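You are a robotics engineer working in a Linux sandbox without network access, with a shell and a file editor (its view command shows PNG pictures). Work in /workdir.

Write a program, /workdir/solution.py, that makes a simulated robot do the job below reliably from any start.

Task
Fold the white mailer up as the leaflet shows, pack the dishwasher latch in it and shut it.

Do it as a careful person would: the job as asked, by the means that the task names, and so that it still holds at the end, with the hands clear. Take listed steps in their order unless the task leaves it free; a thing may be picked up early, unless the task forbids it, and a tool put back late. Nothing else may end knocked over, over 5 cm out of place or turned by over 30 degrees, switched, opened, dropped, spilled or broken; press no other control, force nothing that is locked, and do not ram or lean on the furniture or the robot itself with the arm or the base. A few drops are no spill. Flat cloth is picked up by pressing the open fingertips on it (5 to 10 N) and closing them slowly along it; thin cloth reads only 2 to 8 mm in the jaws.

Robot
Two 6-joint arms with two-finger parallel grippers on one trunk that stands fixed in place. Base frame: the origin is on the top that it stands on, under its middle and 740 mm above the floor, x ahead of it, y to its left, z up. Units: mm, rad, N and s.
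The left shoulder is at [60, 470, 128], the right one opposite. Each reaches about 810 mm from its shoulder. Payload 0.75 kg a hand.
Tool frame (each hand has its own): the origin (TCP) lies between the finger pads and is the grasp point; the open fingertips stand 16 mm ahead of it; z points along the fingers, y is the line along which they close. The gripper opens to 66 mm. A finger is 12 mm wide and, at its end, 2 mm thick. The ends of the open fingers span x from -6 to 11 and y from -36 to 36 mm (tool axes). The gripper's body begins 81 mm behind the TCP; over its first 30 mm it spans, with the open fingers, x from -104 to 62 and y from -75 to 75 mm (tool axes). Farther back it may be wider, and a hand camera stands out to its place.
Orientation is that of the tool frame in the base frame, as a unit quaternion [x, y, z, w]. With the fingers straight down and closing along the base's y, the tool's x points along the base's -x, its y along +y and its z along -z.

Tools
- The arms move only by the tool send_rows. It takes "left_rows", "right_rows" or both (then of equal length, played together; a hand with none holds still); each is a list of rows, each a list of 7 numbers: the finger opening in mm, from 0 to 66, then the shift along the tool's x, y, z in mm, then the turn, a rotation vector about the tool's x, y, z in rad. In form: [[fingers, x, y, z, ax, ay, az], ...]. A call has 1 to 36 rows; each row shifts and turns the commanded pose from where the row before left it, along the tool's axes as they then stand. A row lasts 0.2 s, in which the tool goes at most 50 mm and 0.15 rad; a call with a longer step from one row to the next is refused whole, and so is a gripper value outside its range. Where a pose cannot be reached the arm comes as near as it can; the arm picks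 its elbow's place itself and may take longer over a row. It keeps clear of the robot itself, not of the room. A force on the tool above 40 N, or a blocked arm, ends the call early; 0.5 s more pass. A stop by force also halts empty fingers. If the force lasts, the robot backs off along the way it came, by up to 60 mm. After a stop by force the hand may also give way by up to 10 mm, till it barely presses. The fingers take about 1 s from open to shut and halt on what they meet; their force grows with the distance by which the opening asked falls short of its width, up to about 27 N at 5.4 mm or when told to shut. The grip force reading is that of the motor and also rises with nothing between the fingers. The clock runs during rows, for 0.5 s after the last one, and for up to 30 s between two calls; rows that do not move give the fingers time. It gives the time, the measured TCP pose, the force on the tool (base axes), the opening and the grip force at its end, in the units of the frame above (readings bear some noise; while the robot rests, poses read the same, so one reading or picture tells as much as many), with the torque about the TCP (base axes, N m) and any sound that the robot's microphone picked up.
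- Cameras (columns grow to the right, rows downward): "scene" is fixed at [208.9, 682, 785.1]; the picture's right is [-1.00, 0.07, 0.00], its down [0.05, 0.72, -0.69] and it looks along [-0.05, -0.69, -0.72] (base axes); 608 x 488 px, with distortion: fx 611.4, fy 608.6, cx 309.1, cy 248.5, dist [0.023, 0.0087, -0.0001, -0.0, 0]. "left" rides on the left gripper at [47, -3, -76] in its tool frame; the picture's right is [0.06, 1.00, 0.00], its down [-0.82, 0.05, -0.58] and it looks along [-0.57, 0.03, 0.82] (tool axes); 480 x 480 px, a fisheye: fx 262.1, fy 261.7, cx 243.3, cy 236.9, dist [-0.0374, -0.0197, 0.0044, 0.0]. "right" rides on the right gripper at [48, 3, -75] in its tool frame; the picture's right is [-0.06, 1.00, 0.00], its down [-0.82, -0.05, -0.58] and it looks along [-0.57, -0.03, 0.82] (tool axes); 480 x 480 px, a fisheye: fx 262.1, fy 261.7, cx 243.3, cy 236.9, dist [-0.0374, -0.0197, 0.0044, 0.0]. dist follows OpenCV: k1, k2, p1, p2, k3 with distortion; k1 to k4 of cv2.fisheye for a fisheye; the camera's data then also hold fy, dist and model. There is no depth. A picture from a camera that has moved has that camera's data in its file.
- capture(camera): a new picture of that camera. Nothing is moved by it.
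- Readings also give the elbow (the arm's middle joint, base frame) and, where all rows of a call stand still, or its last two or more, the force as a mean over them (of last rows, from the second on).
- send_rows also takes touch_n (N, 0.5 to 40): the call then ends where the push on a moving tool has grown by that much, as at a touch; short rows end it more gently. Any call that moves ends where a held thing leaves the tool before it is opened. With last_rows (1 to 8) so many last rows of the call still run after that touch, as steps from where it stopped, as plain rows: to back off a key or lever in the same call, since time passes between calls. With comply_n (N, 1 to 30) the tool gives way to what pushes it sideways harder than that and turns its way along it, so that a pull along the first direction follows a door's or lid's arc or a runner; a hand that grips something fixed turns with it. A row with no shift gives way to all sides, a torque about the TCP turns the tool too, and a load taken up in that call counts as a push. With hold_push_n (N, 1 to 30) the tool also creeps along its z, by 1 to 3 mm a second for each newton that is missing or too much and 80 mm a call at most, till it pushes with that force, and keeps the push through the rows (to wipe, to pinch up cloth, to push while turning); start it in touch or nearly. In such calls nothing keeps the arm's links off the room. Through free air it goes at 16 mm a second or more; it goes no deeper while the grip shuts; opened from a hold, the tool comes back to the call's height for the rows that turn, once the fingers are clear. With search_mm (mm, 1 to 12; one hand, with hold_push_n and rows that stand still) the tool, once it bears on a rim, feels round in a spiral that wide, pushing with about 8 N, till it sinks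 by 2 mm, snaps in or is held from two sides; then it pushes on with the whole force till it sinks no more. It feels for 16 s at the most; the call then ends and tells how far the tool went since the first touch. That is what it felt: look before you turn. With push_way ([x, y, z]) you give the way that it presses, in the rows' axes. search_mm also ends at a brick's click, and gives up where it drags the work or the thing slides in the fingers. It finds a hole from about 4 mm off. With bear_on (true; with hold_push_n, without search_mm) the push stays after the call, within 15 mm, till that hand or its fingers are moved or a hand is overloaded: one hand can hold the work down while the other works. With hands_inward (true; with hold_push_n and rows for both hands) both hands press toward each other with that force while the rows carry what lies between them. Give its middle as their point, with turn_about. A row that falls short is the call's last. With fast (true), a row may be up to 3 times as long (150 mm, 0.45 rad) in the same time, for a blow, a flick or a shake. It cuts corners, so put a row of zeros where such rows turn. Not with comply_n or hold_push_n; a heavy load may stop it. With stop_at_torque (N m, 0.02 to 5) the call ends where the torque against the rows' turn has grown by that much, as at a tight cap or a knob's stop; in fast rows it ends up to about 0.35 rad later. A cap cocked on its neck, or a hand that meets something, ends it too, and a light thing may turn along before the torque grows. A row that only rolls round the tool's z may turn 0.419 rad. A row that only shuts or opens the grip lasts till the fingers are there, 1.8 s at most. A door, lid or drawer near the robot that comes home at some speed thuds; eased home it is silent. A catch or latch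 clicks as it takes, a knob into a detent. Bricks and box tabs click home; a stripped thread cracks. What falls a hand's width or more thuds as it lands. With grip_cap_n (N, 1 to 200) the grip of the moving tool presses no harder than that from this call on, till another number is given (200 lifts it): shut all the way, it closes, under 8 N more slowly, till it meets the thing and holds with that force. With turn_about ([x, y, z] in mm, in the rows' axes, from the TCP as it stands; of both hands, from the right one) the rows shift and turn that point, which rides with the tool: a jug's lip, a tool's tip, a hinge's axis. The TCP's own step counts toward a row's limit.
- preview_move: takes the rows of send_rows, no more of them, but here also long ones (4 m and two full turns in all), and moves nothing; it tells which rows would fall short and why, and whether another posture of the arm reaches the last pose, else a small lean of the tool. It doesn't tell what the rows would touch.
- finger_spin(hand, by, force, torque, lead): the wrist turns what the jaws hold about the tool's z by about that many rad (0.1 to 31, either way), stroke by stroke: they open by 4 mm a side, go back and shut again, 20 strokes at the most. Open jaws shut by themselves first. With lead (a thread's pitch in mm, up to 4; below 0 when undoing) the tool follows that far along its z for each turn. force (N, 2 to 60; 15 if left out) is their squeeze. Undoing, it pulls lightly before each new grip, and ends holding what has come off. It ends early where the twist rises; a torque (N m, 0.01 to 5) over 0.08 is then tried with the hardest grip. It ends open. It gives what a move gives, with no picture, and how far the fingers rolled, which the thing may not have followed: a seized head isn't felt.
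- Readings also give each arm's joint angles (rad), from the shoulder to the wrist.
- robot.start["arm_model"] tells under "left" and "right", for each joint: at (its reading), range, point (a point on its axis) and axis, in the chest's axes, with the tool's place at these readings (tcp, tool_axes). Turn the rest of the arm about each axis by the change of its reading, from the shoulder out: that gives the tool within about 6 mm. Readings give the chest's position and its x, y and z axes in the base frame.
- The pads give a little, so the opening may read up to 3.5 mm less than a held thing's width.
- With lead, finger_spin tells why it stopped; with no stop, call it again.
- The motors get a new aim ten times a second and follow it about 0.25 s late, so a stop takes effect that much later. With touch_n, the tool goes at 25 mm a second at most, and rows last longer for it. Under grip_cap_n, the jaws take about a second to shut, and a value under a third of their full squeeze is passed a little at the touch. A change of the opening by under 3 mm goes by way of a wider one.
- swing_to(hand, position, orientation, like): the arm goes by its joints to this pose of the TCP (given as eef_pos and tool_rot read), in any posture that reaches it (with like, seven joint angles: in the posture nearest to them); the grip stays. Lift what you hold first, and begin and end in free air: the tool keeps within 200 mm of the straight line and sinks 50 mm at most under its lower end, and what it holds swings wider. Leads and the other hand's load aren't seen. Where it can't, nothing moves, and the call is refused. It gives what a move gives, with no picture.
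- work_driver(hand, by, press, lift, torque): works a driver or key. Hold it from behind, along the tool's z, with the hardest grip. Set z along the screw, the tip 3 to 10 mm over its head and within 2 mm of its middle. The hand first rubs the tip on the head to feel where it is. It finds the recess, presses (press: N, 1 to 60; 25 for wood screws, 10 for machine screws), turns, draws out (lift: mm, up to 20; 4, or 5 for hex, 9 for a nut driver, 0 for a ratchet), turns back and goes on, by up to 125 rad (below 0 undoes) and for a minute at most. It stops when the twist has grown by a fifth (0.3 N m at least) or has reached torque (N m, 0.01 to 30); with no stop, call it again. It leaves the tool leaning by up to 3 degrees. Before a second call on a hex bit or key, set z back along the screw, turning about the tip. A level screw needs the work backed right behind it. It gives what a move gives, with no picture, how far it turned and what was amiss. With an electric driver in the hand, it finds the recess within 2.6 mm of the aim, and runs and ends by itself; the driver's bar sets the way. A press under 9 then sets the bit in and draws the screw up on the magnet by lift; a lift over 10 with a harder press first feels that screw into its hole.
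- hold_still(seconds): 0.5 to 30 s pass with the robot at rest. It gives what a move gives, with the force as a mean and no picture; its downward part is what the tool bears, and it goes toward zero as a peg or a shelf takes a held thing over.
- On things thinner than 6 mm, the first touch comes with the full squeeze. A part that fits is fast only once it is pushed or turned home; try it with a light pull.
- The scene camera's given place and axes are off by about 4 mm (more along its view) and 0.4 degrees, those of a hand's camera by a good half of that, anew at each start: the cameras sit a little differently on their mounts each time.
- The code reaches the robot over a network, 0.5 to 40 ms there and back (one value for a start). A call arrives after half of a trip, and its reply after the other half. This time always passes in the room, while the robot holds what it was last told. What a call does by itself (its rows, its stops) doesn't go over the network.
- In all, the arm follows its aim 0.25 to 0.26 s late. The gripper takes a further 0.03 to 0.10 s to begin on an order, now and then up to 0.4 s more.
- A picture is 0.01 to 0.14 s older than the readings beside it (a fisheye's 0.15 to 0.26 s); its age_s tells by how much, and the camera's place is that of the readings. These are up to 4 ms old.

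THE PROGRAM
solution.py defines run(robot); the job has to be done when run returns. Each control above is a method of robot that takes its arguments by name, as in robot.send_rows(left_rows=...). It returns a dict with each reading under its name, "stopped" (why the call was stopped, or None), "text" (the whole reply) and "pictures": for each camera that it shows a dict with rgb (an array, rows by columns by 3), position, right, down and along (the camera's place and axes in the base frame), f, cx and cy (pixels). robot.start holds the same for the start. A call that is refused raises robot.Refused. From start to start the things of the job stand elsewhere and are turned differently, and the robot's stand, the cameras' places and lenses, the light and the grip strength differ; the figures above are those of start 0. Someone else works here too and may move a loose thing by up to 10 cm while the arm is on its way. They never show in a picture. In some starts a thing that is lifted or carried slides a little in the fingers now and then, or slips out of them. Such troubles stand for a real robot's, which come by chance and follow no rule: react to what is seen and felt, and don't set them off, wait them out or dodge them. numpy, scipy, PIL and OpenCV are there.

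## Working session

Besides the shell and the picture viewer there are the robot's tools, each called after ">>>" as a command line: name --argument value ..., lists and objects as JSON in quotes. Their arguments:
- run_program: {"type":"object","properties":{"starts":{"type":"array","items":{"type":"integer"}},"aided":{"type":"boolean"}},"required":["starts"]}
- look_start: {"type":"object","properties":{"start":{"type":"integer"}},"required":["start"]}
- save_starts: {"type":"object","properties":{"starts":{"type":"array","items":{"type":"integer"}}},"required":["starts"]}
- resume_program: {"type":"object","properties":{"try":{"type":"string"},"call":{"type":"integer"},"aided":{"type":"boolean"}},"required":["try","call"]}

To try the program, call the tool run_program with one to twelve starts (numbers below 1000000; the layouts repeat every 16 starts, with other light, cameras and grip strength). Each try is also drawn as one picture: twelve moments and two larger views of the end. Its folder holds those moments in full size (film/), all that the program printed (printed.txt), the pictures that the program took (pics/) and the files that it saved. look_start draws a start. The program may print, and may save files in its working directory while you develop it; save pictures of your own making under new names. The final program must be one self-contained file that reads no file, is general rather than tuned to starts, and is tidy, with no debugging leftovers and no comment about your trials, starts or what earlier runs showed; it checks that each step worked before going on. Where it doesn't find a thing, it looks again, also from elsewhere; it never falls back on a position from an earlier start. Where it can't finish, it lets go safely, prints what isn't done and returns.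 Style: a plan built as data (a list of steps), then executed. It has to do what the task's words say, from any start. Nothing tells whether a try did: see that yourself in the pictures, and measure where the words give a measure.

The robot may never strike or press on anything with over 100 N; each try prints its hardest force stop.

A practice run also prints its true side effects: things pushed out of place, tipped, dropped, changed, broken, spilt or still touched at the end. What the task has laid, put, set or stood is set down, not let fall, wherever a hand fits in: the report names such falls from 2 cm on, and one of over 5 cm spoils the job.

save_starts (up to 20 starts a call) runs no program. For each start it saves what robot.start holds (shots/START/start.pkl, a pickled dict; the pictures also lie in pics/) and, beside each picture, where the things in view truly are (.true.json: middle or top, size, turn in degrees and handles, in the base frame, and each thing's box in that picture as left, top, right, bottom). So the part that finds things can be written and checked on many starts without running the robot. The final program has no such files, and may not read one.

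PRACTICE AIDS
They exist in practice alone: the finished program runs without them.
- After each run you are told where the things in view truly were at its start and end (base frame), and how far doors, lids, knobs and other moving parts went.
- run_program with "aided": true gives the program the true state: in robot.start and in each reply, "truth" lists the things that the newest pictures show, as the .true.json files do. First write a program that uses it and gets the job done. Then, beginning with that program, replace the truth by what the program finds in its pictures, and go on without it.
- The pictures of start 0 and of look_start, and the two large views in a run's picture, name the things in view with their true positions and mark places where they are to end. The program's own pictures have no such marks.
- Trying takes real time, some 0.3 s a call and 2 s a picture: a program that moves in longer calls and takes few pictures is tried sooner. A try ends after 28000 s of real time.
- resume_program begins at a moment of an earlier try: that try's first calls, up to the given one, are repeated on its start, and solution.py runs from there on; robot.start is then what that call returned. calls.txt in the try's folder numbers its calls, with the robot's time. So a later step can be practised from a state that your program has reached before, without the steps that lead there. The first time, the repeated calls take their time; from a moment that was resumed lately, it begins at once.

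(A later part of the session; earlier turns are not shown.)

```bash
cd /workdir; sed -n 351,700p src/p3.py
```

```text
        return under(0).but(p=[-168, y, z])

    def grip(*arguments):
        return front_grip(job.angle('front'), *arguments).mirrored()

    tilted = rolled(grip(), 9, -123, 21)
    job.swing(near=[low(140, 60), low(140, 8), *map(under, range(20, 140, 20))], far=[grip(110, 40), grip(), tilted])
    job.go(near=[low(140, 8)], far=[grip(36, 40)])
    job.go(far=[grip()])
    job.go(40, far=[tilted])
    job.go(60, near=[low(90, 8), low(90, 14)])
    job.go(40, far=[grip()])
    job.go(far=[grip(36, 40), grip(85, 40)])
    on_base, on_side = Pose([10, -45, 4], tool(20, 80, 180), 40), Pose([17, -122, 4], tool(32, 90, 180), 34)
    job.swing(far=[on_base.shifted(z=96), on_base])
    job.hold_down('far', on_base)
    job.go(60, near=[under(angle, 2) for angle in (20, 40, 60, 82)])
    job.arms.wait(15)
    job.go(60, near=[under(60), under(36)])
    job.go(far=[on_side.shifted(y=77, z=11), on_side.shifted(z=21)])  # makes room for the lid to come over
    job.hold_down('far', on_side)
    job.go(60, near=[under(angle, 2) for angle in (50, 65, 80, 100, 115, 130)] + [under(142, 3)])
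    job.arms.wait(25)
    job.go(60, near=[under(angle) for angle in (130, 110, 90, 78)])
    job.go(near=[under(78, y=160)], far=[on_side.shifted(z=6), on_side.shifted(y=-48, z=96)])
    job.go(far=[on_side.shifted(73, -108, 136)])


ON_BASE = Pose([3, -19, 4], tool(25, 118, 195))
ABOVE_BASE = [ON_BASE.shifted(z=6), ON_BASE.shifted(z=26), ON_BASE.shifted(y=-24, z=106)]


def hold_base(job):
    job.swing(far=[ABOVE_BASE[-1], ON_BASE])
    job.hold_down('far', ON_BASE)


def fold_ears(job):
    """A fingertip sweeps each ear far inward, so that it springs back to square."""
    turns = [0, 45, 90, 130, 170]
    ears = [('front', 1, 157, [75, 80, 85, 95, 110], [32, 32, 34, 36, 42]),
            ('back', -1, 150, [95, 65, 58, 45, 42], [42, 38, 36, 34, 38])]
    hold_base(job)
    for wall, sign, farthest, azimuths, tilts in ears:
        def against(turn, force=0):
            c, s = heading(turn)
            out = np.array([sign * c, s, 0])
            lean = 17 / np.tan(np.radians(job.angle(wall)))
            return Pose([sign * (56.5 + lean - 38 * s), 90 + 38 * c, 17] + 5 * out,
                        tool(np.interp(turn, turns, tilts), np.interp(turn, turns, azimuths) - 180, 180), 0, -force * out)

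        beside = against(-25).shifted(y=45)
        job.swing(near=[beside.shifted(z=70), against(0), against(90), against(170)])
        job.go(near=[beside.shifted(z=10), against(-20)])
        job.go(60, near=[against(turn, 2 + (turn > 90)) for turn in (*range(0, 150, 15), farthest)])
        job.arms.wait(10)
        job.go(80, near=[*map(against, range(150, 89, -15)), against(80).shifted(y=90, z=30)])
    behind = Pose([-115, 108, 105], tool(50, -90, 180))  # the back wall has given way: push it upright by the wing
    job.go(near=[behind.shifted(95, 62), behind.shifted(0, 62), behind])
    job.go(60, near=[behind.shifted(63), behind.shifted(30), behind.shifted(30, 62), behind.shifted(115, 92)])
    job.go(far=ABOVE_BASE)


def under_side(angle, reach, force=0, tilt=50, x=10):
    """The outer finger of the open hand under the outer side wall."""
    R = tool(tilt, -90, -90)
    y, z = [93.4, 1.5] + reach * heading(angle) - 1.5 * heading(angle + 90)
    return Pose([x, y, z], R, OPEN, [0, *force * heading(angle + 90)], finger(R, [0, 1, 0], OPEN))


def crease_side(job, by):
    """With the blank tilted, a finger goes under the side wall; the hand grips it there and creases its top."""
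    def grip(*arguments):
        return (side_grip(*arguments) if by == 'side' else front_grip(job.angle('front'), *arguments)).mirrored()

    def astride(wall, top, gap=0, back=-1):
        y, z = [93.4, 1.5] + 51 * heading(wall) + back * heading(top)
        return Pose([10, y, z], tool(90 - top, -90, -90), gap)

    job.arms.clicks = 0
    if job.angle('top') > 28:
        return
    upright = grip() if by == 'side' else front_grip(88).mirrored()
    tilted = rolled(upright, 8, -95, 2) if by == 'side' else rolled(upright, 6, -201, 2)
    job.swing(far=[grip(100, 40), grip()],
              near=[under_side(15, 150, tilt=40), under_side(5, 70), under_side(90, 42, tilt=55), astride(60, 100)])
    job.go(far=[grip(36, 40)], near=[under_side(3, 125)])
    job.go(far=[grip()])
    job.go(40, far=[tilted])
    job.go(60, near=[under_side(5, 75)])
    job.go(40, far=[upright])
    job.go(far=[upright.but(gap=40), upright.but(gap=40).shifted(z=64)])
    hold_base(job)
    job.go(60, near=[under_side(20, 62, 1), astride(27, 40, 36)])
    job.go(near=[astride(27, 40)])
    job.go(60, near=[astride(22, 65), astride(14, 90), astride(8, 113)])
    job.arms.wait(8)
    job.go(60, near=[astride(20, 108), astride(40, 104), astride(55, 108), astride(35, 96)])
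    job.go(near=[astride(28, 88, 36), astride(28, 88, 36, 85)])
    job.go(far=ABOVE_BASE)


def roll_side_over(job):
    """The outer finger raises the side wall, the other rolls its inner half over."""
    def jaws(inner, outer, gap, push):
        dy, dz = np.subtract(inner, outer)
        R, width = tool(np.degrees(np.arctan2(dz, -dy)), -90, -90), np.hypot(dy, dz)
        return Pose([10, *outer], R, width if gap is None else gap, [0, *push], finger(R, [0, 1, 0], width))

    def rolling(wall, bend, push, reach=21, gap=None):
        hinge = np.array([93.4, 1.5])
        outer = hinge + reach * heading(wall) + 1.5 * heading(wall - 90)
        knee = hinge + 51 * heading(wall) + 6.7 * heading(wall + min(bend, 100))
        y, z = knee + 31 * heading(wall + bend) + 1.5 * heading(wall + bend - 90)
        return jaws((y, max(z, outer[1])), outer, gap, push)

    def pinch(y, z, gap, push=(0, 0)):
        return jaws((y - max(gap, 10), z), (y, z), gap, push)

    outside = under_side(0, 0).but(p=[10, 155, 12])
    job.swing(near=[outside.shifted(y=45, z=90), outside, under_side(88, 42), pinch(96, 9, 27)])
    hold_base(job)
    job.go(near=[outside.shifted(y=45, z=63), outside])
    raised = under_side(88, 43, 6, 60)
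    job.go(60, near=[under_side(14, 43), under_side(30, 42, 4), under_side(45, 42, 4), under_side(60, 42, 5),
                     under_side(75, 42, 6, 55), raised, raised.but(gap=46, at=finger(raised.R, [0, 1, 0], 46))])
    job.go(40, near=[rolling(86, 64, (-6, 0), 40, 46), rolling(85, 82, (-4, -4), 35, 46),
                     rolling(84, 98, (-3, -7), gap=46), rolling(84, 120, (-3, -8))])
    job.go(far=ABOVE_BASE)
    # The fingertip stays on the inner wall's face till that is nearly upright: its end would jam on the pad.
    job.go(40, near=[jaws((69, 32), (96, 21), None, (-3, -6)), jaws((78, 26), (96, 21), None, (-3, -5))])
    job.go(40, near=[pinch(96, 12, 19, (-3, -8))])
    job.go(40, near=[pinch(95, 12, 0, (0, -8))])
    job.arms.wait(2)
    job.arms.limit_grip(job.hand('near'), 9)  # lightly gripped, the inner wall is stroked down into its slots
    job.go(20, near=[pinch(95, 12, 0, (0, -16)), pinch(95, 4, 0, (0, -22))])
    job.arms.wait(1)
    job.go(20, near=[pinch(98, 4, 16, (0, -10))])
    job.arms.limit_grip(job.hand('near'), FULL_GRIP)
    job.go(40, near=[pinch(101, 12, 24), pinch(101, 12, OPEN)], far=[ABOVE_BASE[-1].shifted(y=-50)])
    job.go(near=[pinch(101, 50, OPEN), jaws((48, 100), (108, 72), OPEN, (0, 0))])


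def lock_tabs(job):
    """A press on the rolled wall's top drives its tabs home."""
    right = 'far' if job.side > 0 else 'near'  # the right hand has the shorter way to either wall
    for x, y in ((20, 86), (5, 84), (32, 88)):
        if job.arms.clicks:
            break
        on_top = Pose([x, y, 54], Ry(18) @ tool(0, 90 * job.side, 0))
        job.swing(**{right: [on_top.shifted(15, 0, 40), on_top]})
        job.hold_down(right, on_top, 28)
        job.go(**{right: [on_top.shifted(z=6), on_top.shifted(15, 0, 46)]})
    require(job.arms.clicks, 'the tabs did not click home')
    job.shape = job.expected = job.folded(ROLLED)
    job.look()


def fold_wing(job):
    """A fingertip sweeps the lid's wing far inward, so that it springs back to a little past square."""
    def against(turn, force=0):
        c, s = heading(turn)
        out, turns = np.array([-c, s, 0]), [0, 45, 90, 130, 170]
        lean = 93.5 / np.tan(np.radians(job.angle('back')))
        R = tool(np.interp(turn, turns, [68, 68, 66, 64, 62]), np.interp(turn, turns, [112, 95, 75, 60, 45]) - 180, 180)
        return Pose([-56 - lean + 29 * s, 82 + 29 * c, 95] + 4.5 * out, R, 0, -force * out)

    holder = Pose([4, -25, 4], tool(14, 160, 168))
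    above = [holder.shifted(z=6), holder.shifted(z=26), holder.shifted(16, 0, 106)]
    job.swing(far=[above[-1], holder])
    job.hold_down('far', holder)
    job.swing(near=[against(-30).shifted(y=60), against(0), against(90), against(160)])
    job.go(near=[against(-25)])
    job.go(50, near=[against(turn, 6) for turn in (*range(0, 151, 15), 162)])
    job.arms.wait(20)
    job.go(80, near=[*map(against, range(150, 74, -15)), against(75).shifted(y=80)])
    job.go(far=above)


def pack_latch(job):
    def inside(z, gap=0, aside=(0, 0)):
        return job.world(Pose([-2 + 0.2 * (z - 17), 0, z], Ry(15) @ tool(0, -90, 0), gap).shifted(*aside))

    if latch_in_box(job):
        return
    job.stand_aside('right')
    fetch_latch(job)
    job.arms.move(left=[inside(24, aside=(30, 200))])
    require_latch_held(job)
    job.arms.move(left=[inside(80, aside=(15, 175)), inside(80)])
    require_latch_held(job)
    job.arms.move(40, left=[inside(16)])
    job.latch = None
    job.arms.move(80, left=[inside(16, 48), inside(90, 48), inside(90, OPEN, (15, 60))])
    job.look()
    require(latch_in_box(job), 'the latch is not seen in the box')


ON_RIM = Pose([5, 89, 54], tool(42, -90, -90))
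ABOVE_RIM = [ON_RIM.shifted(z=6), ON_RIM.shifted(y=45, z=46)]


def lid_edge(lid):
    """x and z of the hinge between the lid and its tuck flap."""
    return [-56, 52.7] + 110.3 * heading(90 - lid)


def lid_lean(job):
    return job.angle('back') + job.angle('lid') - 90


def crease_lid(job):
    """The hand grips the tuck flap, creases it, and with it the lid's hinge."""
    def astride(tuck, lid=lid_lean(job), gap=0, back=-1, force=0):
        x, z = lid_edge(lid) + back * heading(90 - lid - tuck)
        return Pose([x, -45, z], tool(lid + tuck, 180, 90), gap).pressing(force)

    tuck = job.angle('tuck')
    job.swing(near=[ABOVE_RIM[-1], ON_RIM], far=[astride(tuck + 5, gap=40, back=70), *map(astride, (0, 60, 110))])
    job.hold_down('near', ON_RIM, 22)
    job.go(far=[astride(tuck + 3, gap=40, back=10), astride(tuck, gap=40)])
    job.go(far=[astride(tuck)])
    job.go(60, far=[astride(turn, force=6) for turn in (30, 60, 95) if turn > tuck])
    job.go(60, far=[astride(100 - lid, lid, force=3) for lid in (10, 20, 30, 40, 48, 58)])
    job.arms.wait(5)
    job.go(80, far=[astride(42, 45), astride(42, 28)])
    job.go(far=[astride(42, 28, 30), astride(42, 28, 30, 60)], near=ABOVE_RIM)


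def shut_lid(job):
    """The front finger bends the tuck flap in behind the front wall, then the other presses the lid home."""
    def on_lid(lid, clear=0):
        return lid_edge(lid) - 40 * heading(90 - lid) + (1.5 + clear) * heading(180 - lid)

    def guiding(lid, tuck, clear=5, back=0, loaded=True, extra=0):
        down, out = heading(90 - lid - tuck), heading(180 - lid - tuck)
        tip = lid_edge(lid) + 33 * down + 1.5 * out
        dx, dz = tip - on_lid(lid, clear)
        R, gap = tool(np.degrees(np.arctan2(-dz, dx)), 180, 90), min(OPEN, np.hypot(dx, dz))
        # the force that balances the moments in both creases, within what friction bears
        tuck_moment, lid_moment = np.clip((tuck - 43) * 7, 0, 280), np.clip((lid - 26) * 10, 0, 290)
        normal, (c, s) = tuck_moment / 33, heading(tuck)
        shear = np.clip(((lid_moment - tuck_moment) / 110 - normal * c) / s, -0.6 * normal, 0.6 * normal)
        fx, fz = loaded * (shear * down - normal * out) - extra * heading(180 - lid)
        return Pose([tip[0], -35, tip[1]] - back * R[:, 2], R, gap, [fx, 0, fz], finger(R, [1, 0, 0], gap))

    def pressing(lid, force, tilt=0, gap=62, clear=0):
        (x, z), R = on_lid(lid, clear), tool(tilt, 180, 90)
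        return Pose([x, -35, z], R, gap, at=finger(R, [-1, 0, 0], gap)).pressing(force)

    lid, tuck = lid_lean(job), job.angle('tuck')
    path = [guiding(*np.maximum(angles, (lid + 2, tuck + 2)))
            for angles in ((32, 46), (44, 56), (50, 70), (53, 85), (55, 100), (57, 116), (65, 116), (70, 114))]
    path = [guiding(lid, tuck, 8, 45, False), guiding(lid, tuck, 8, 8, False), *path,
            guiding(72, 110, -1, extra=2), pressing(75, 5, 5, 50), pressing(80, 6)]
    if lid > 70:  # the flap is in already
        path = [pressing(90, 0, clear=80), pressing(80, 0, clear=12)]
    job.swing(near=[ABOVE_RIM[-1], ON_RIM], far=path)
    job.hold_down('near', ON_RIM, 22)
    job.go(60, far=path[1:2])
    job.go(40, far=path[2:] + [pressing(90, 14)])
    job.arms.wait(25)
    job.go(40, far=[pressing(90, 0, clear=7)])
    job.go(far=[pressing(90, 0, clear=80)], near=ABOVE_RIM)


# ---------------------------------------------------------------- the plan

# `folds` gives, for each panel that the step folds, the angles that it may rest at afterwards.
# When a step fails, so many steps before it as `redo` says are done again with it.
Step = namedtuple('Step', 'title action side arguments folds redo', defaults=(1, {}, {}, 0))
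Fold = namedtuple('Fold', 'least usual most')
WALL, EAR, WING = Fold(65, 85, 110), Fold(55, 90, 125), Fold(75, 95, 130)
BENT, HIDDEN = Fold(-45, -11, 45), Fold(-np.inf, 90, np.inf)
CREASED = {'outer': Fold(5, 19, 80), 'top': Fold(28, 58, 125)}
ROLLED = {'outer': Fold(72, 90, 108), 'top': HIDDEN, 'inner': HIDDEN, 'front ear': HIDDEN, 'back ear': HIDDEN}
TRIES = 3
PLAN = [
    Step('find the mailer and the latch', find_mailer),
    Step('put the latch aside', put_latch_aside),
    Step('slide the blank to the edge of the table', slide_to_edge),
    Step('refine the calibration', refine_calibration),
    Step('fold the front wall up', fold_front, -1, folds={'front': WALL, 'front ear+': BENT, 'front ear-': BENT}),
    Step('turn the lid to the right hand', move_mailer, -1, dict(goal=(238, -110, 40), by='front', inset=32)),
    Step('fold the back wall up', fold_back, -1, folds={'back': WALL}),
    Step('turn the left side to the hands', move_mailer, -1, dict(goal=(215, -110, -25), by='front')),
    Step('fold the left ears in', fold_ears, 1, folds={'front ear': EAR, 'back ear': EAR}),
    Step('crease the left wall', crease_side, 1, dict(by='front'), CREASED),
    Step('roll the left wall over', roll_side_over, 1, folds=ROLLED),
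    Step('lock the left wall', lock_tabs, 1, redo=1),
    Step('turn the right side to the hands', move_mailer, 1, dict(goal=(222, -5, 25), by='side')),
    Step('fold the right ears in', fold_ears, -1, folds={'front ear': EAR, 'back ear': EAR}),
    Step('crease the right wall', crease_side, -1, dict(by='side'), CREASED),
    Step('roll the right wall over', roll_side_over, -1, folds=ROLLED),
    Step('lock the right wall', lock_tabs, -1, redo=1),
    Step('fold the right wing in', fold_wing, -1, folds={'wing': WING}),
    Step('turn the left side to the hands', move_mailer, 1, dict(goal=(195, -35, -25), by='side')),
    Step('fold the left wing in', fold_wing, 1, folds={'wing': WING}),
    Step('pack the latch', pack_latch),
    Step('crease the lid', crease_lid, folds={'lid': Fold(8, 26, 50), 'tuck': Fold(25, 43, 70)}),
    Step('shut the lid', shut_lid, folds={'lid': Fold(79, 90, 105), 'tuck': HIDDEN}),
]


def perform(job, step):
    job.side = step.side
    job.expected = job.folded(step.folds)
    step.action(job, **step.arguments)
    if step.folds:
        job.look(step.folds)


def recover(job, number, place):
    """Before a step is tried again: free the hands, look, and fetch the mailer back if it has been moved."""
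    job.back_off()
    if number > 0:
        job.look()
        placings = [step for step in PLAN[:number + 1] if step.action in (slide_to_edge, move_mailer)]
        if placings and placings[-1] is not PLAN[number] and not job.lies_at(place, (15, 25, 10)):
            perform(job, placings[-1])
    for step in PLAN[number - PLAN[number].redo:number]:
        perform(job, step)


def run(robot):
    job = Job(robot)
    for number, step in enumerate(PLAN):
        place = job.place
        for attempt in range(TRIES):
            try:
                if attempt:
                    recover(job, number, place)
                perform(job, step)
                break
            except Failed as trouble:
                print(f'Trying to {step.title}: {trouble}.')
        else:
            with suppress(Failed):
                job.back_off()
            print('Not done:', '; '.join(left.title for left in PLAN[number:]))
            return
    print('The latch is packed and the mailer is shut.')
```

```bash
cd /workdir; cat src/dv.py
```

```text
# ======== DEV wrapper
import pickle as _pk, time as _tm, os as _os
if RESUME: RESUME=RESUME.replace('@',re.search(r'start(\d+)',_os.getcwd())[1])
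_LOG=open('log.txt','a')
def log(*a): print(*a,file=_LOG,flush=True)
_NAMES={'front wall':'front','back wall':'back','lid':'lid','tuck flap':'tuck'}
for _s,_k in(('left','-'),('right','+')):
    for _a,_b in(('front ear','front ear'),('back ear','back ear'),('outer wall','outer'),('wall top','top'),('inner wall','inner'),('lid wing','wing')): _NAMES[f'{_s} {_a}']=_b+_k
_AB=lambda k:''.join(w[0] for w in k.rstrip('+-').split()).upper()+k[len(k.rstrip('+-')):] if k not in('tuck',) else 'Tk'
def _sh(s): return ' '.join(f'{_AB(k)}{v:.0f}' for k,v in s.items() if abs(v)>=2.5)
def _I(v,d=0): return '('+' '.join(f'{x:.{d}f}' for x in v)+')'
class _Robot:
    def __init__(s,robot,base): s.robot=robot; s.n=base; s.start=robot.start; s.Refused=robot.Refused; s.place=None; s.shape={}; s.latch=None; s.tilt=0; s.fresh=set(); s.see(robot.start)
    def see(s,r):
        for t in r.get('truth') or []:
            n=t['name']
            if n=='white mailer': s.place=np.array([*t['centre'][:2],(t['yaw']+90)%360-180]); s.tilt=t.get('tilt',0)
            elif n=='dishwasher latch': s.latch=[*t['centre'],t['yaw']]
            elif n[13:] in _NAMES and 'now' in t: s.shape[_NAMES[n[13:]]]=t['now']
    def __getattr__(s,k):
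        def f(**kw):
            s.n+=1
            try: r=getattr(s.robot,k)(**kw)
            except s.Refused as e: log('   refused',s.n,k,str(e)[:150]); raise
            s.see(r)
            if r.get('stopped'): log('   STOP',s.n,r['stopped'][:120])
            open('texts.txt','a').write(f'## {s.n} {k}\n'+r.get('text','').split('truth')[0][:1500]+'\n')
            if 'out of reach' in r.get('text',''): log('   SHORT',s.n,re.search('.*out of reach.*',r['text'])[0][:150])
            if r.get('heard'): log('   heard',s.n,r['heard'])
            return r
        return f
_D=dict(looks=[],off=np.zeros(3),n=0)
def _state(job): return (_I(job.robot.place)+(f' t{job.robot.tilt}' if job.robot.tilt else '')+' '+_sh(job.robot.shape)) if job.robot.place is not None else ''
_go=Job.go
def _go2(job,speed=120,**paths):
    _go(job,speed,**paths)
    M=Rz(job.place.yaw); log('     go',job.robot.n,*[r[0]+_I(M.T@job.arms.arm[job.hand(r)].miss()*[1,job.side,1])+f'g{job.gap(r):.1f}' for r in paths],_state(job))
Job.go=_go2
_track=track
def track(shots,edge,place,*guesses):
    job=_D['job']; R=job.robot; t0=_tm.time()
    rec=dict(call=R.n,title=_D['title'],place=tuple(place),guesses=guesses,true=(R.place,dict(R.shape)),edge=job.edge,shots=[(s.arm.hand,s.q,s.arm.offsets,s.arm.mount,s.lens) for s in shots])
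    _pk.dump(rec,open(f'look{R.n:03d}.pkl','wb'))
    found=_track(shots,edge,place,*guesses); q=track.quality
    if R.place is None: log('   saw',R.n,'q%.2f'%q,found and _I(found[0])+' '+_sh(found[1])); return found
    err=np.subtract(found[0],R.place) if found else np.full(3,99); bad={k:(v,R.shape[k]) for k,v in (found[1] if found else {}).items() if k in R.shape and abs(v-R.shape[k])>7}
    log('   saw',R.n,'q%.2f'%q,'err',_I(err,1),*[f'{_AB(k)}{a:.0f}/{b:.0f}' for k,(a,b) in bad.items()],'| true',_state(job))
    if TRUTH and (abs(err-_D['off']).max()>6 or any(abs(a-b)>25 for a,b in bad.values())):
        log('   OVERRIDE'); return Place(*(R.place+_D['off'])),{**guesses[0],**R.shape}
    return found
_cs=calibration_series
def calibration_series(job,views):
    n=len(sum(job.series,[]))
    try: _cs(job,views)
    finally:
        _,m=calibrate(job.arms.arm,job.series,job.places)
        log('   calib',len(m),'views, misfit max %.1f'%m.max(),_I(job.place,1),*[_I(np.degrees(a.offsets),1) for a in job.arms.arm.values()])
        if job.robot.place is not None: _D['off']=np.subtract(job.place,job.robot.place); log('   err',_I(_D['off'],1))
_sl=search_latch
def search_latch(shot,near=None,*a,**k):
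    r=_sl(shot,near,*a,**k); _pk.dump(dict(shots=[(shot.arm.hand,shot.q,shot.arm.offsets,shot.arm.mount,shot.lens)],near=near and tuple(near),true=_D['job'].robot.latch),open(f'latch{_D["job"].robot.n:03d}{shot.arm.hand[0]}{abs(shot.q[0]):.2f}.pkl','wb')); log('   latch',_D['job'].robot.n,'%.2f'%r[0],_I(r[1]),'true',_D['job'].robot.latch); return r
_perform=perform
def perform(job,step):
    i=[s is step for s in PLAN].index(True); _D['title']=step.title
    if i==STOP_AT: raise SystemExit
    log(f'-- {i} {step.title}, after call {job.robot.n}',f'edge {job.edge}' if i==1 else '')
    _pk.dump(dict(call=job.robot.n,place=job.place and tuple(job.place),shape=job.shape,latch=job.latch and tuple(job.latch),edge=job.edge,off=_D['off'],places=[tuple(p) for p in job.places],
        series=[[(g.shot.arm.hand,g.shot.q,g.shot.given,g.camera,g.weight) for g in s] for s in job.series],cal={h:(a.offsets,a.mount) for h,a in job.arms.arm.items()}),open(f'state{i:02d}.pkl','wb')) if not _os.path.exists(f'state{i:02d}.pkl') else None
    try: _perform(job,step)
    except Failed as e: log('   FAILED',job.robot.n,e,_state(job)); raise
_rec=recover
def recover(job,*a):
    try: _rec(job,*a)
    except Failed as e: log('   RECOVER FAILED',job.robot.n,e); raise
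_init=Job.__init__
def _init2(job,robot):
    _init(job,robot); _D['job']=job
    if RESUME:
        S=_pk.load(open(RESUME,'rb')); job.robot.n=S['call']
        job.place=S['place'] and Place(*S['place']); job.shape=S['shape']; job.latch=S['latch'] and Place(*S['latch']); job.edge=S['edge']; _D['off']=S['off']; job.places=[Place(*p) for p in S['places']]
        for h,a in job.arms.arm.items(): a.offsets,a.mount=S['cal'][h]
        def mk(h,q,given,cam,w): s=Shot.__new__(Shot); s.arm,s.q,s.given=job.arms.arm[h],q,given; return Sighting(s,cam,w)
        job.series=[[mk(*g) for g in s] for s in S['series']]
        job.expected=job.shape; job.arms.settle()
Job.__init__=_init2
_run=run
def run(robot):
    global perform
    first=int(RESUME[-6:-4]) if RESUME else 0; inner=perform
    perform=lambda job,step: inner(job,step) if [s is step for s in PLAN].index(True)>=first else None
    try: _run(_Robot(robot,0))
    except SystemExit: pass
    log('-- end after call',_D['job'].robot.n,_state(_D['job']))
```

```bash
cd /workdir; cat src/p2b.py; sed -n 1,110p src/p2.py
```

```text
# ---------------------------------------------------------------- following the folded mailer
# A state is the mailer's place followed by the angles of HINGES.

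HINGES = list(PANELS)[1:]


def panel_map():
    """The number of the panel at each square millimetre of the flat blank, whose middle is at (300, 300)."""
    numbers = np.full((600, 600), 255, np.uint8)
    for number, panel in enumerate(PANELS.values()):
        cv2.fillPoly(numbers, [np.int32((panel.outline[:, ::-1] + 300) * 16)], number, shift=4)
    return numbers


def panel_edges():
    """Points on the panels' outlines, their outward normals, their panels, and the panels joined there."""
    rows = []
    for number, panel in enumerate(PANELS.values()):
        for p, t in zip(*along(panel.outline, 6)):
            p, n = p + t, np.array([t[1], -t[0]])
            rows.append([*p, CARD / 2, *n, 0, number, PANEL_MAP[tuple(np.int32(p + 1.5 * n + 300.5))]])
    rows = np.array(rows)
    return rows[:, :3], rows[:, 3:6], np.int32(rows[:, 6]), np.int32(rows[:, 7])


def lineage(name):
    return [] if name is None else [name] + lineage(PANELS[name].parent)


PANEL_MAP = panel_map()
OUTLINE, OUTWARD, OWNER, NEIGHBOUR = panel_edges()
TURNS_WITH = np.array([[hinge in lineage(name) for hinge in HINGES] for name in PANELS])


def split(state):
    return Place(*state[:3]), dict(zip(HINGES, state[3:]))


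def own_length(pixels, normal, length):
    """Edges that fall on each other in the picture share their length, so that no pixel counts twice."""
    tangent = normal[:, ::-1] * [1, -1]
    across, apart = (d @ pixels.T - (d * pixels).sum(1)[:, None] for d in (normal, tangent))
    overlap = np.clip(1 - abs(apart) / (6 * length + 1e-9), 0, 1) * np.clip(1.5 - abs(across) / 2, 0, 1)
    return length / np.maximum((overlap * (abs(normal @ normal.T) > 0.9)).sum(1), 1)


class Silhouette:
    """A picture prepared for comparing with states of the mailer."""

    def __init__(self, shot, edge):
        self.shot, self.camera = shot, shot.camera()
        x, y = shot.ground()
        self.grey = (1 - shot.wood) * np.clip((shot.light - 0.17) / 0.08, 0, 1)
        bright = np.clip((shot.light - 0.65) / 0.1, 0, 1)
        # Only against the bare table is everything pale surely the mailer.
        table = (x > -50) & (x < edge - 4) & (abs(y) < 560) & (np.hypot(x + 30, y) > 90)
        self.evidence = np.float32(shot.free * np.where(table, 2 * self.grey - 1, np.where(
            x > 100, 0.6 * bright * self.grey - shot.wood - 0.1, self.grey - 1)))
        self.brightness = np.log(shot.blue + 25)

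    def overlap(self, state):
        return self.evidence[self.shot.covered(*split(state)) > 0].sum()

    def agreement(self, state):
        """The pixels in and round the mailer's outline that bear the state out, and those that speak against it."""
        mask = self.shot.covered(*split(state))
        inside, around = self.evidence[mask > 0], self.evidence[cv2.dilate(mask, np.ones((31, 31))) > mask]
        return inside.clip(0).sum(), around.clip(0).sum() - inside.clip(None, 0).sum()

    def edges(self, state, reach):
        """For each edge point in sight: how strong the best edge near it is, how many pixels off it lies,
        and how the point moves toward it with the state."""
        frames = list(panel_frames(*split(state)).values())[1:]
        origins, axes = (np.array(part) for part in zip(*frames))
        eye = np.einsum('kji,kj->ki', axes, self.camera[0] - origins)

        def first_hit(points):
            """The share of the way from the eye to each point at which each panel is met."""
            rays = np.einsum('kji,nj->kni', axes, points - self.camera[0], optimize=True)
            share = (CARD / 2 - eye[:, 2:]) / (rays[..., 2] + 1e-9)
            cell = np.int32(np.clip(eye[:, None, :2] + share[..., None] * rays[..., :2] + 300.5, 0, 599))
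            return np.where(PANEL_MAP[cell[..., 0], cell[..., 1]] == np.arange(len(axes))[:, None], share, np.inf).min(0)

        facing = axes[:, :, 2] * np.sign(eye[:, 2:] - CARD / 2)
        points = origins[OWNER] + np.einsum('nij,nj->ni', axes[OWNER], OUTLINE) + facing[OWNER] * CARD / 2
        outward = np.einsum('nij,nj->ni', axes[OWNER], OUTWARD)
        pixels = self.shot.project(points, self.camera)
        slopes = np.stack([self.shot.project(points + d, self.camera) - pixels for d in np.eye(3)], -1)
        t = np.einsum('nij,nj->ni', slopes, np.cross(outward, axes[OWNER, :, 2]))
        normal = np.stack([-t[:, 1], t[:, 0]], 1) / (np.linalg.norm(t, axis=1)[:, None] + 1e-9)
        across = np.einsum('ni,nij->nj', normal, slopes)
        sign = np.sign((across * outward).sum(1))[:, None]
        normal, across = normal * sign, across * sign
        bent = (NEIGHBOUR == 255) | (abs((facing[OWNER] * facing[NEIGHBOUR % 255]).sum(1)) < 0.87)
        seen = bent & (first_hit(points) > 0.99) & (sample(self.shot.free, pixels[None])[0] > 0.9)
        beyond = across / (across ** 2).sum(1)[:, None]
        rim = np.isinf(first_hit(points + 3 * beyond))
        thick = np.isfinite(first_hit(points - 3 * beyond))
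        keep = seen & (thick | ~rim)
        points, pixels, normal, across, rim, t = (a[keep] for a in (points, pixels, normal, across, rim, t))

        offsets = np.arange(-reach - 2, reach + 2.1, 0.5)
        line = pixels[:, None] + normal[:, None] * offsets[:, None]
        grey, brightness, free = (sample(image, line) for image in (self.grey, self.brightness, self.shot.free))
        step = (brightness[:, :-6] - brightness[:, 6:]) / 0.3
        step = np.where(rim[:, None], 0.6 * (grey[:, :-6] - grey[:, 6:]) + 0.4 * np.tanh(step), 0.6 * np.tanh(abs(step)))
        step = step * (free[:, :-6] * free[:, 6:] > 0.9)
        offsets = offsets[3:-3]
        best = (step * np.exp(-0.5 * (offsets / reach) ** 2)).argmax(1)
        near = np.maximum(step - 0.8 * step[np.arange(len(best)), best][:, None], 0) * (abs(offsets - offsets[best, None]) < 2.1)
        offset = (near @ offsets) / (near.sum(1) + 1e-9)
        strength = np.maximum(step[np.arange(len(best)), best], 0)

        pivots = origins[1:] + np.einsum('kij,kj->ki', axes[1:], [PANELS[name].hinge for name in HINGES])
        spins = np.einsum('kij,kj->ki', axes[1:], [PANELS[name].axis for name in HINGES])
        moment = np.cross(points, across)
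        turning = moment @ spins.T - across @ np.cross(spins, pivots).T
        J = np.c_[across[:, :2], np.radians(np.cross(points - origins[0], across)[:, 2]),
                  np.radians(turning) * TURNS_WITH[OWNER[keep]]]
        return strength, offset, J, own_length(pixels, normal, np.linalg.norm(t, axis=1)), rim


def fit_state(views, guess, spread, reaches):
    state = guess
    for reach in reaches:
        strength, offset, J, length, _ = (np.concatenate(part) for part in zip(*(v.edges(state, reach) for v in views)))
        step = np.zeros(len(state))
        for n in range(5):
            weight = strength ** 2 * length / (1 + ((offset - J @ step) / (0.5 * reach * 0.75 ** n + 0.4)) ** 2) ** 1.5
            stiffness = 4 / spread ** 2
            step = np.linalg.solve(J.T @ (J * weight[:, None]) + np.diag(stiffness),
                                   J.T @ (weight * offset) + stiffness * (guess - state))
        state = state + step
    return state


def score(views, state):
    strength, offset, _, length, rim = (np.concatenate(part) for part in zip(*(v.edges(state, 1.5) for v in views)))
    support = strength * np.exp(-0.5 * (offset / 1.5) ** 2)
    return sum(view.overlap(state) for view in views) + 40 * (support - np.where(rim, 0.4, 0.2)) @ length


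def likeness(views, state):
    pro, contra = np.sum([view.agreement(state) for view in views], 0)
    return pro / (pro + contra + 100)


def track(shots, edge, place, expected, before):
    """The mailer's place and shape, near the one expected or the one before; None if it is not seen."""
    views = [Silhouette(shot, edge) for shot in shots]
    expected, before = (np.array([*place, *(shape.get(name, 0) for name in HINGES)]) for shape in (expected, before))
    folding = abs(expected - before) > 0.01
    spread = np.where(folding, 25, np.where(abs(before) > 15, 6, 2.5))
    spread[:3] = 20, 20, 10

    def best(guesses, reaches):
        return max((fit_state(views, guess, spread, reaches) for guess in guesses), key=lambda s: score(views, s))

    def settle(starts):
        shares = (1, 0.5, 0) if folding.any() else (1,)
        state = best([np.r_[start, (before + (expected - before) * share)[3:]] for start in starts for share in shares],
                     (12, 8, 5, 3, 2))
        for i in np.flatnonzero(folding):
            trials = [np.r_[state[:i], angle, state[i + 1:]] for angle in (state[i], *range(0, 141, 7))]
            state = max(trials, key=lambda trial: score(views, trial) - 0.35 * abs(trial[i] - expected[i]))
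        return fit_state(views, np.where(folding, state, np.r_[state[:3], before[3:]]), spread, (4, 3, 2, 2))

    state = settle([place])
    if likeness(views, state) < 0.85:
        shifts = np.mgrid[-150:151:20, -150:151:20, -20:21:20].reshape(3, -1).T
        starts = sorted(place + shifts, key=lambda start: -sum(v.overlap(np.r_[start, expected[3:]]) for v in views))
        state = max(state, settle(starts[:3]), key=lambda s: score(views, s))
    track.quality = likeness(views, state)
    return split(state) if likeness(views, state) > 0.78 else None


# ---------------------------------------------------------------- the mailer
# Its frame has the origin under the middle of the base, x toward the front wall and z up.
# A name's + or - tells the side (y). A shape maps panel names to hinge angles.

CARD = 3
Panel = namedtuple('Panel', 'parent hinge axis outline')
Place = namedtuple('Place', 'x y yaw')


def blank():
    panels = {}

    def add(name, parent, hinge, axis, outline):
        panels[name] = Panel(parent, np.array([*hinge, CARD / 2]), np.array([*axis, 0.]), np.array(outline, float))

    def both(half):
        return half + [(x, -y) for x, y in half[::-1]]

    notch = [tuple([107, 0] + 10.3 * heading(180 - a)) for a in (15, 40, 65, 90)]
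    add('base', None, (0, 0), (0, 1), both([(56.5, 90), (56.5, 93.4), (-56.5, 93.4), (-56.5, 90)]))
    add('front', 'base', (56.5, 0), (0, -1), both(notch + [(107, 90), (56.5, 90)]))
    add('back', 'base', (-56.5, 0), (0, 1), both([(-56.5, 90), (-107.7, 90), (-107.7, 82)]))
    add('lid', 'back', (-107.7, 0), (0, 1), both([(-107.7, 82), (-218, 82), (-218, 76.5)]))
    add('tuck', 'lid', (-218, 0), (0, 1),
        both([(-218, 76.5), (-245, 76.5), (-253.5, 73.5), (-259.5, 67.5), (-262, 59)]))
    ear = [(59.5, 90), (104, 90), (103, 116), (88.5, 141), (62.5, 141), (59.5, 138)]
    tabs = [(53.5, 151.1), (51, 198.5), (40, 198.5), (39, 201.5), (20, 201.5), (19, 198.5)]
    for s, side in ((1, '+'), (-1, '-')):
        for name, parent, hinge, outline in (
                ('front ear', 'front', 90, ear),
                ('back ear', 'back', 90, [(-x, y) for x, y in ear[::-1]]),
                ('outer', 'base', 93.4, [(-57, 93.4), (57, 93.4), (57, 144.4), (-57, 144.4)]),
                ('top', 'outer' + side, 144.4, [(-54, 144.4), (54, 144.4), (54, 151.1), (-54, 151.1)]),
                ('inner', 'top' + side, 151.1, tabs + [(-x, y) for x, y in tabs[::-1]]),
                ('wing', 'lid', 82, [(-209.5, 82), (-109.5, 82), (-112, 90), (-118, 98), (-129, 107.5),
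                                     (-156, 123), (-196, 123)])):
            add(name + side, parent, (0, s * hinge), (s, 0), [(x, s * y) for x, y in outline][::s])
    return panels


PANELS = blank()
SLOTS = [np.array([(a * 18, b * 83.5), (a * 41, b * 83.5), (a * 41, b * 87.8), (a * 18, b * 87.8)])[::-a * b]
         for a in (1, -1) for b in (1, -1)]


def along(outline, step):
    """Points on a closed outline at most `step` apart, and the edge's direction at each."""
    points, directions = [], []
    for a, b in zip(outline, np.roll(outline, -1, 0)):
        length = np.linalg.norm(b - a)
        count = int(np.ceil(length / step))
        points += [a + (b - a) * k / count for k in range(count)]
        directions += [(b - a) / length] * count
    return np.array(points), np.array(directions)


def flat_edges():
    """Points on the free edges of the flat blank's upper face, with their outward normals."""
    points, normals = [], []
    for outline, step in [(panel.outline, 4) for panel in PANELS.values()] + [(slot, 2) for slot in SLOTS]:
        for p, t in zip(*along(outline, step)):
            p, n = p + 0.3 * step * t, np.array([t[1], -t[0]])
            if step == 2 or all(cv2.pointPolygonTest(np.float32(panel.outline), tuple(p + 0.5 * n), False) < 0
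                                for panel in PANELS.values()):
                points.append([*p, CARD])
                normals.append([*n, 0])
    return np.array(points), np.array(normals)


EDGE_POINTS, EDGE_NORMALS = flat_edges()
RIMS = {name: np.pad(along(panel.outline, 25)[0], ((0, 0), (0, 1))) + [0, 0, CARD / 2]
        for name, panel in PANELS.items()}


def frame(place):
    return np.array([place[0], place[1], 0.]), Rz(place[2])


def panel_frames(place, shape):
    frames = {None: frame(place)}
    for name, panel in PANELS.items():
        origin, axes = frames[panel.parent]
        R = rot(panel.axis * np.radians(shape.get(name, 0)))
        frames[name] = origin + axes @ (panel.hinge - R @ panel.hinge), axes @ R
    return frames


def mailer_points(place, shape):
    frames = panel_frames(place, shape)
    return np.vstack([rim @ frames[name][1].T + frames[name][0] for name, rim in RIMS.items()])


def mailer_faces(place, shape, eye):
    """The outline of each panel's face that is turned to the eye."""
    frames = panel_frames(place, shape)
    faces = []
    for name, rim in RIMS.items():
        origin, axes = frames[name]
        points = rim @ axes.T + origin
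        faces.append(points + axes[:, 2] * CARD / 2 * np.sign((eye - points[0]) @ axes[:, 2]))
    return faces


# ---------------------------------------------------------------- pictures

WORKTOP, LEFT_PART = ((-60, 480), (-480, 480)), ((-60, 480), (-200, 400))
LATCH, LATCH_HEIGHT = np.array([(35, 20), (-35, 20), (-35, -20), (35, -20.)]), 24
OPEN_FINGERS = [[(0, 205), (130, 175), (178, 168), (178, 225), (118, 400), (100, 415), (240, 440), (240, 480), (0, 480)],
```

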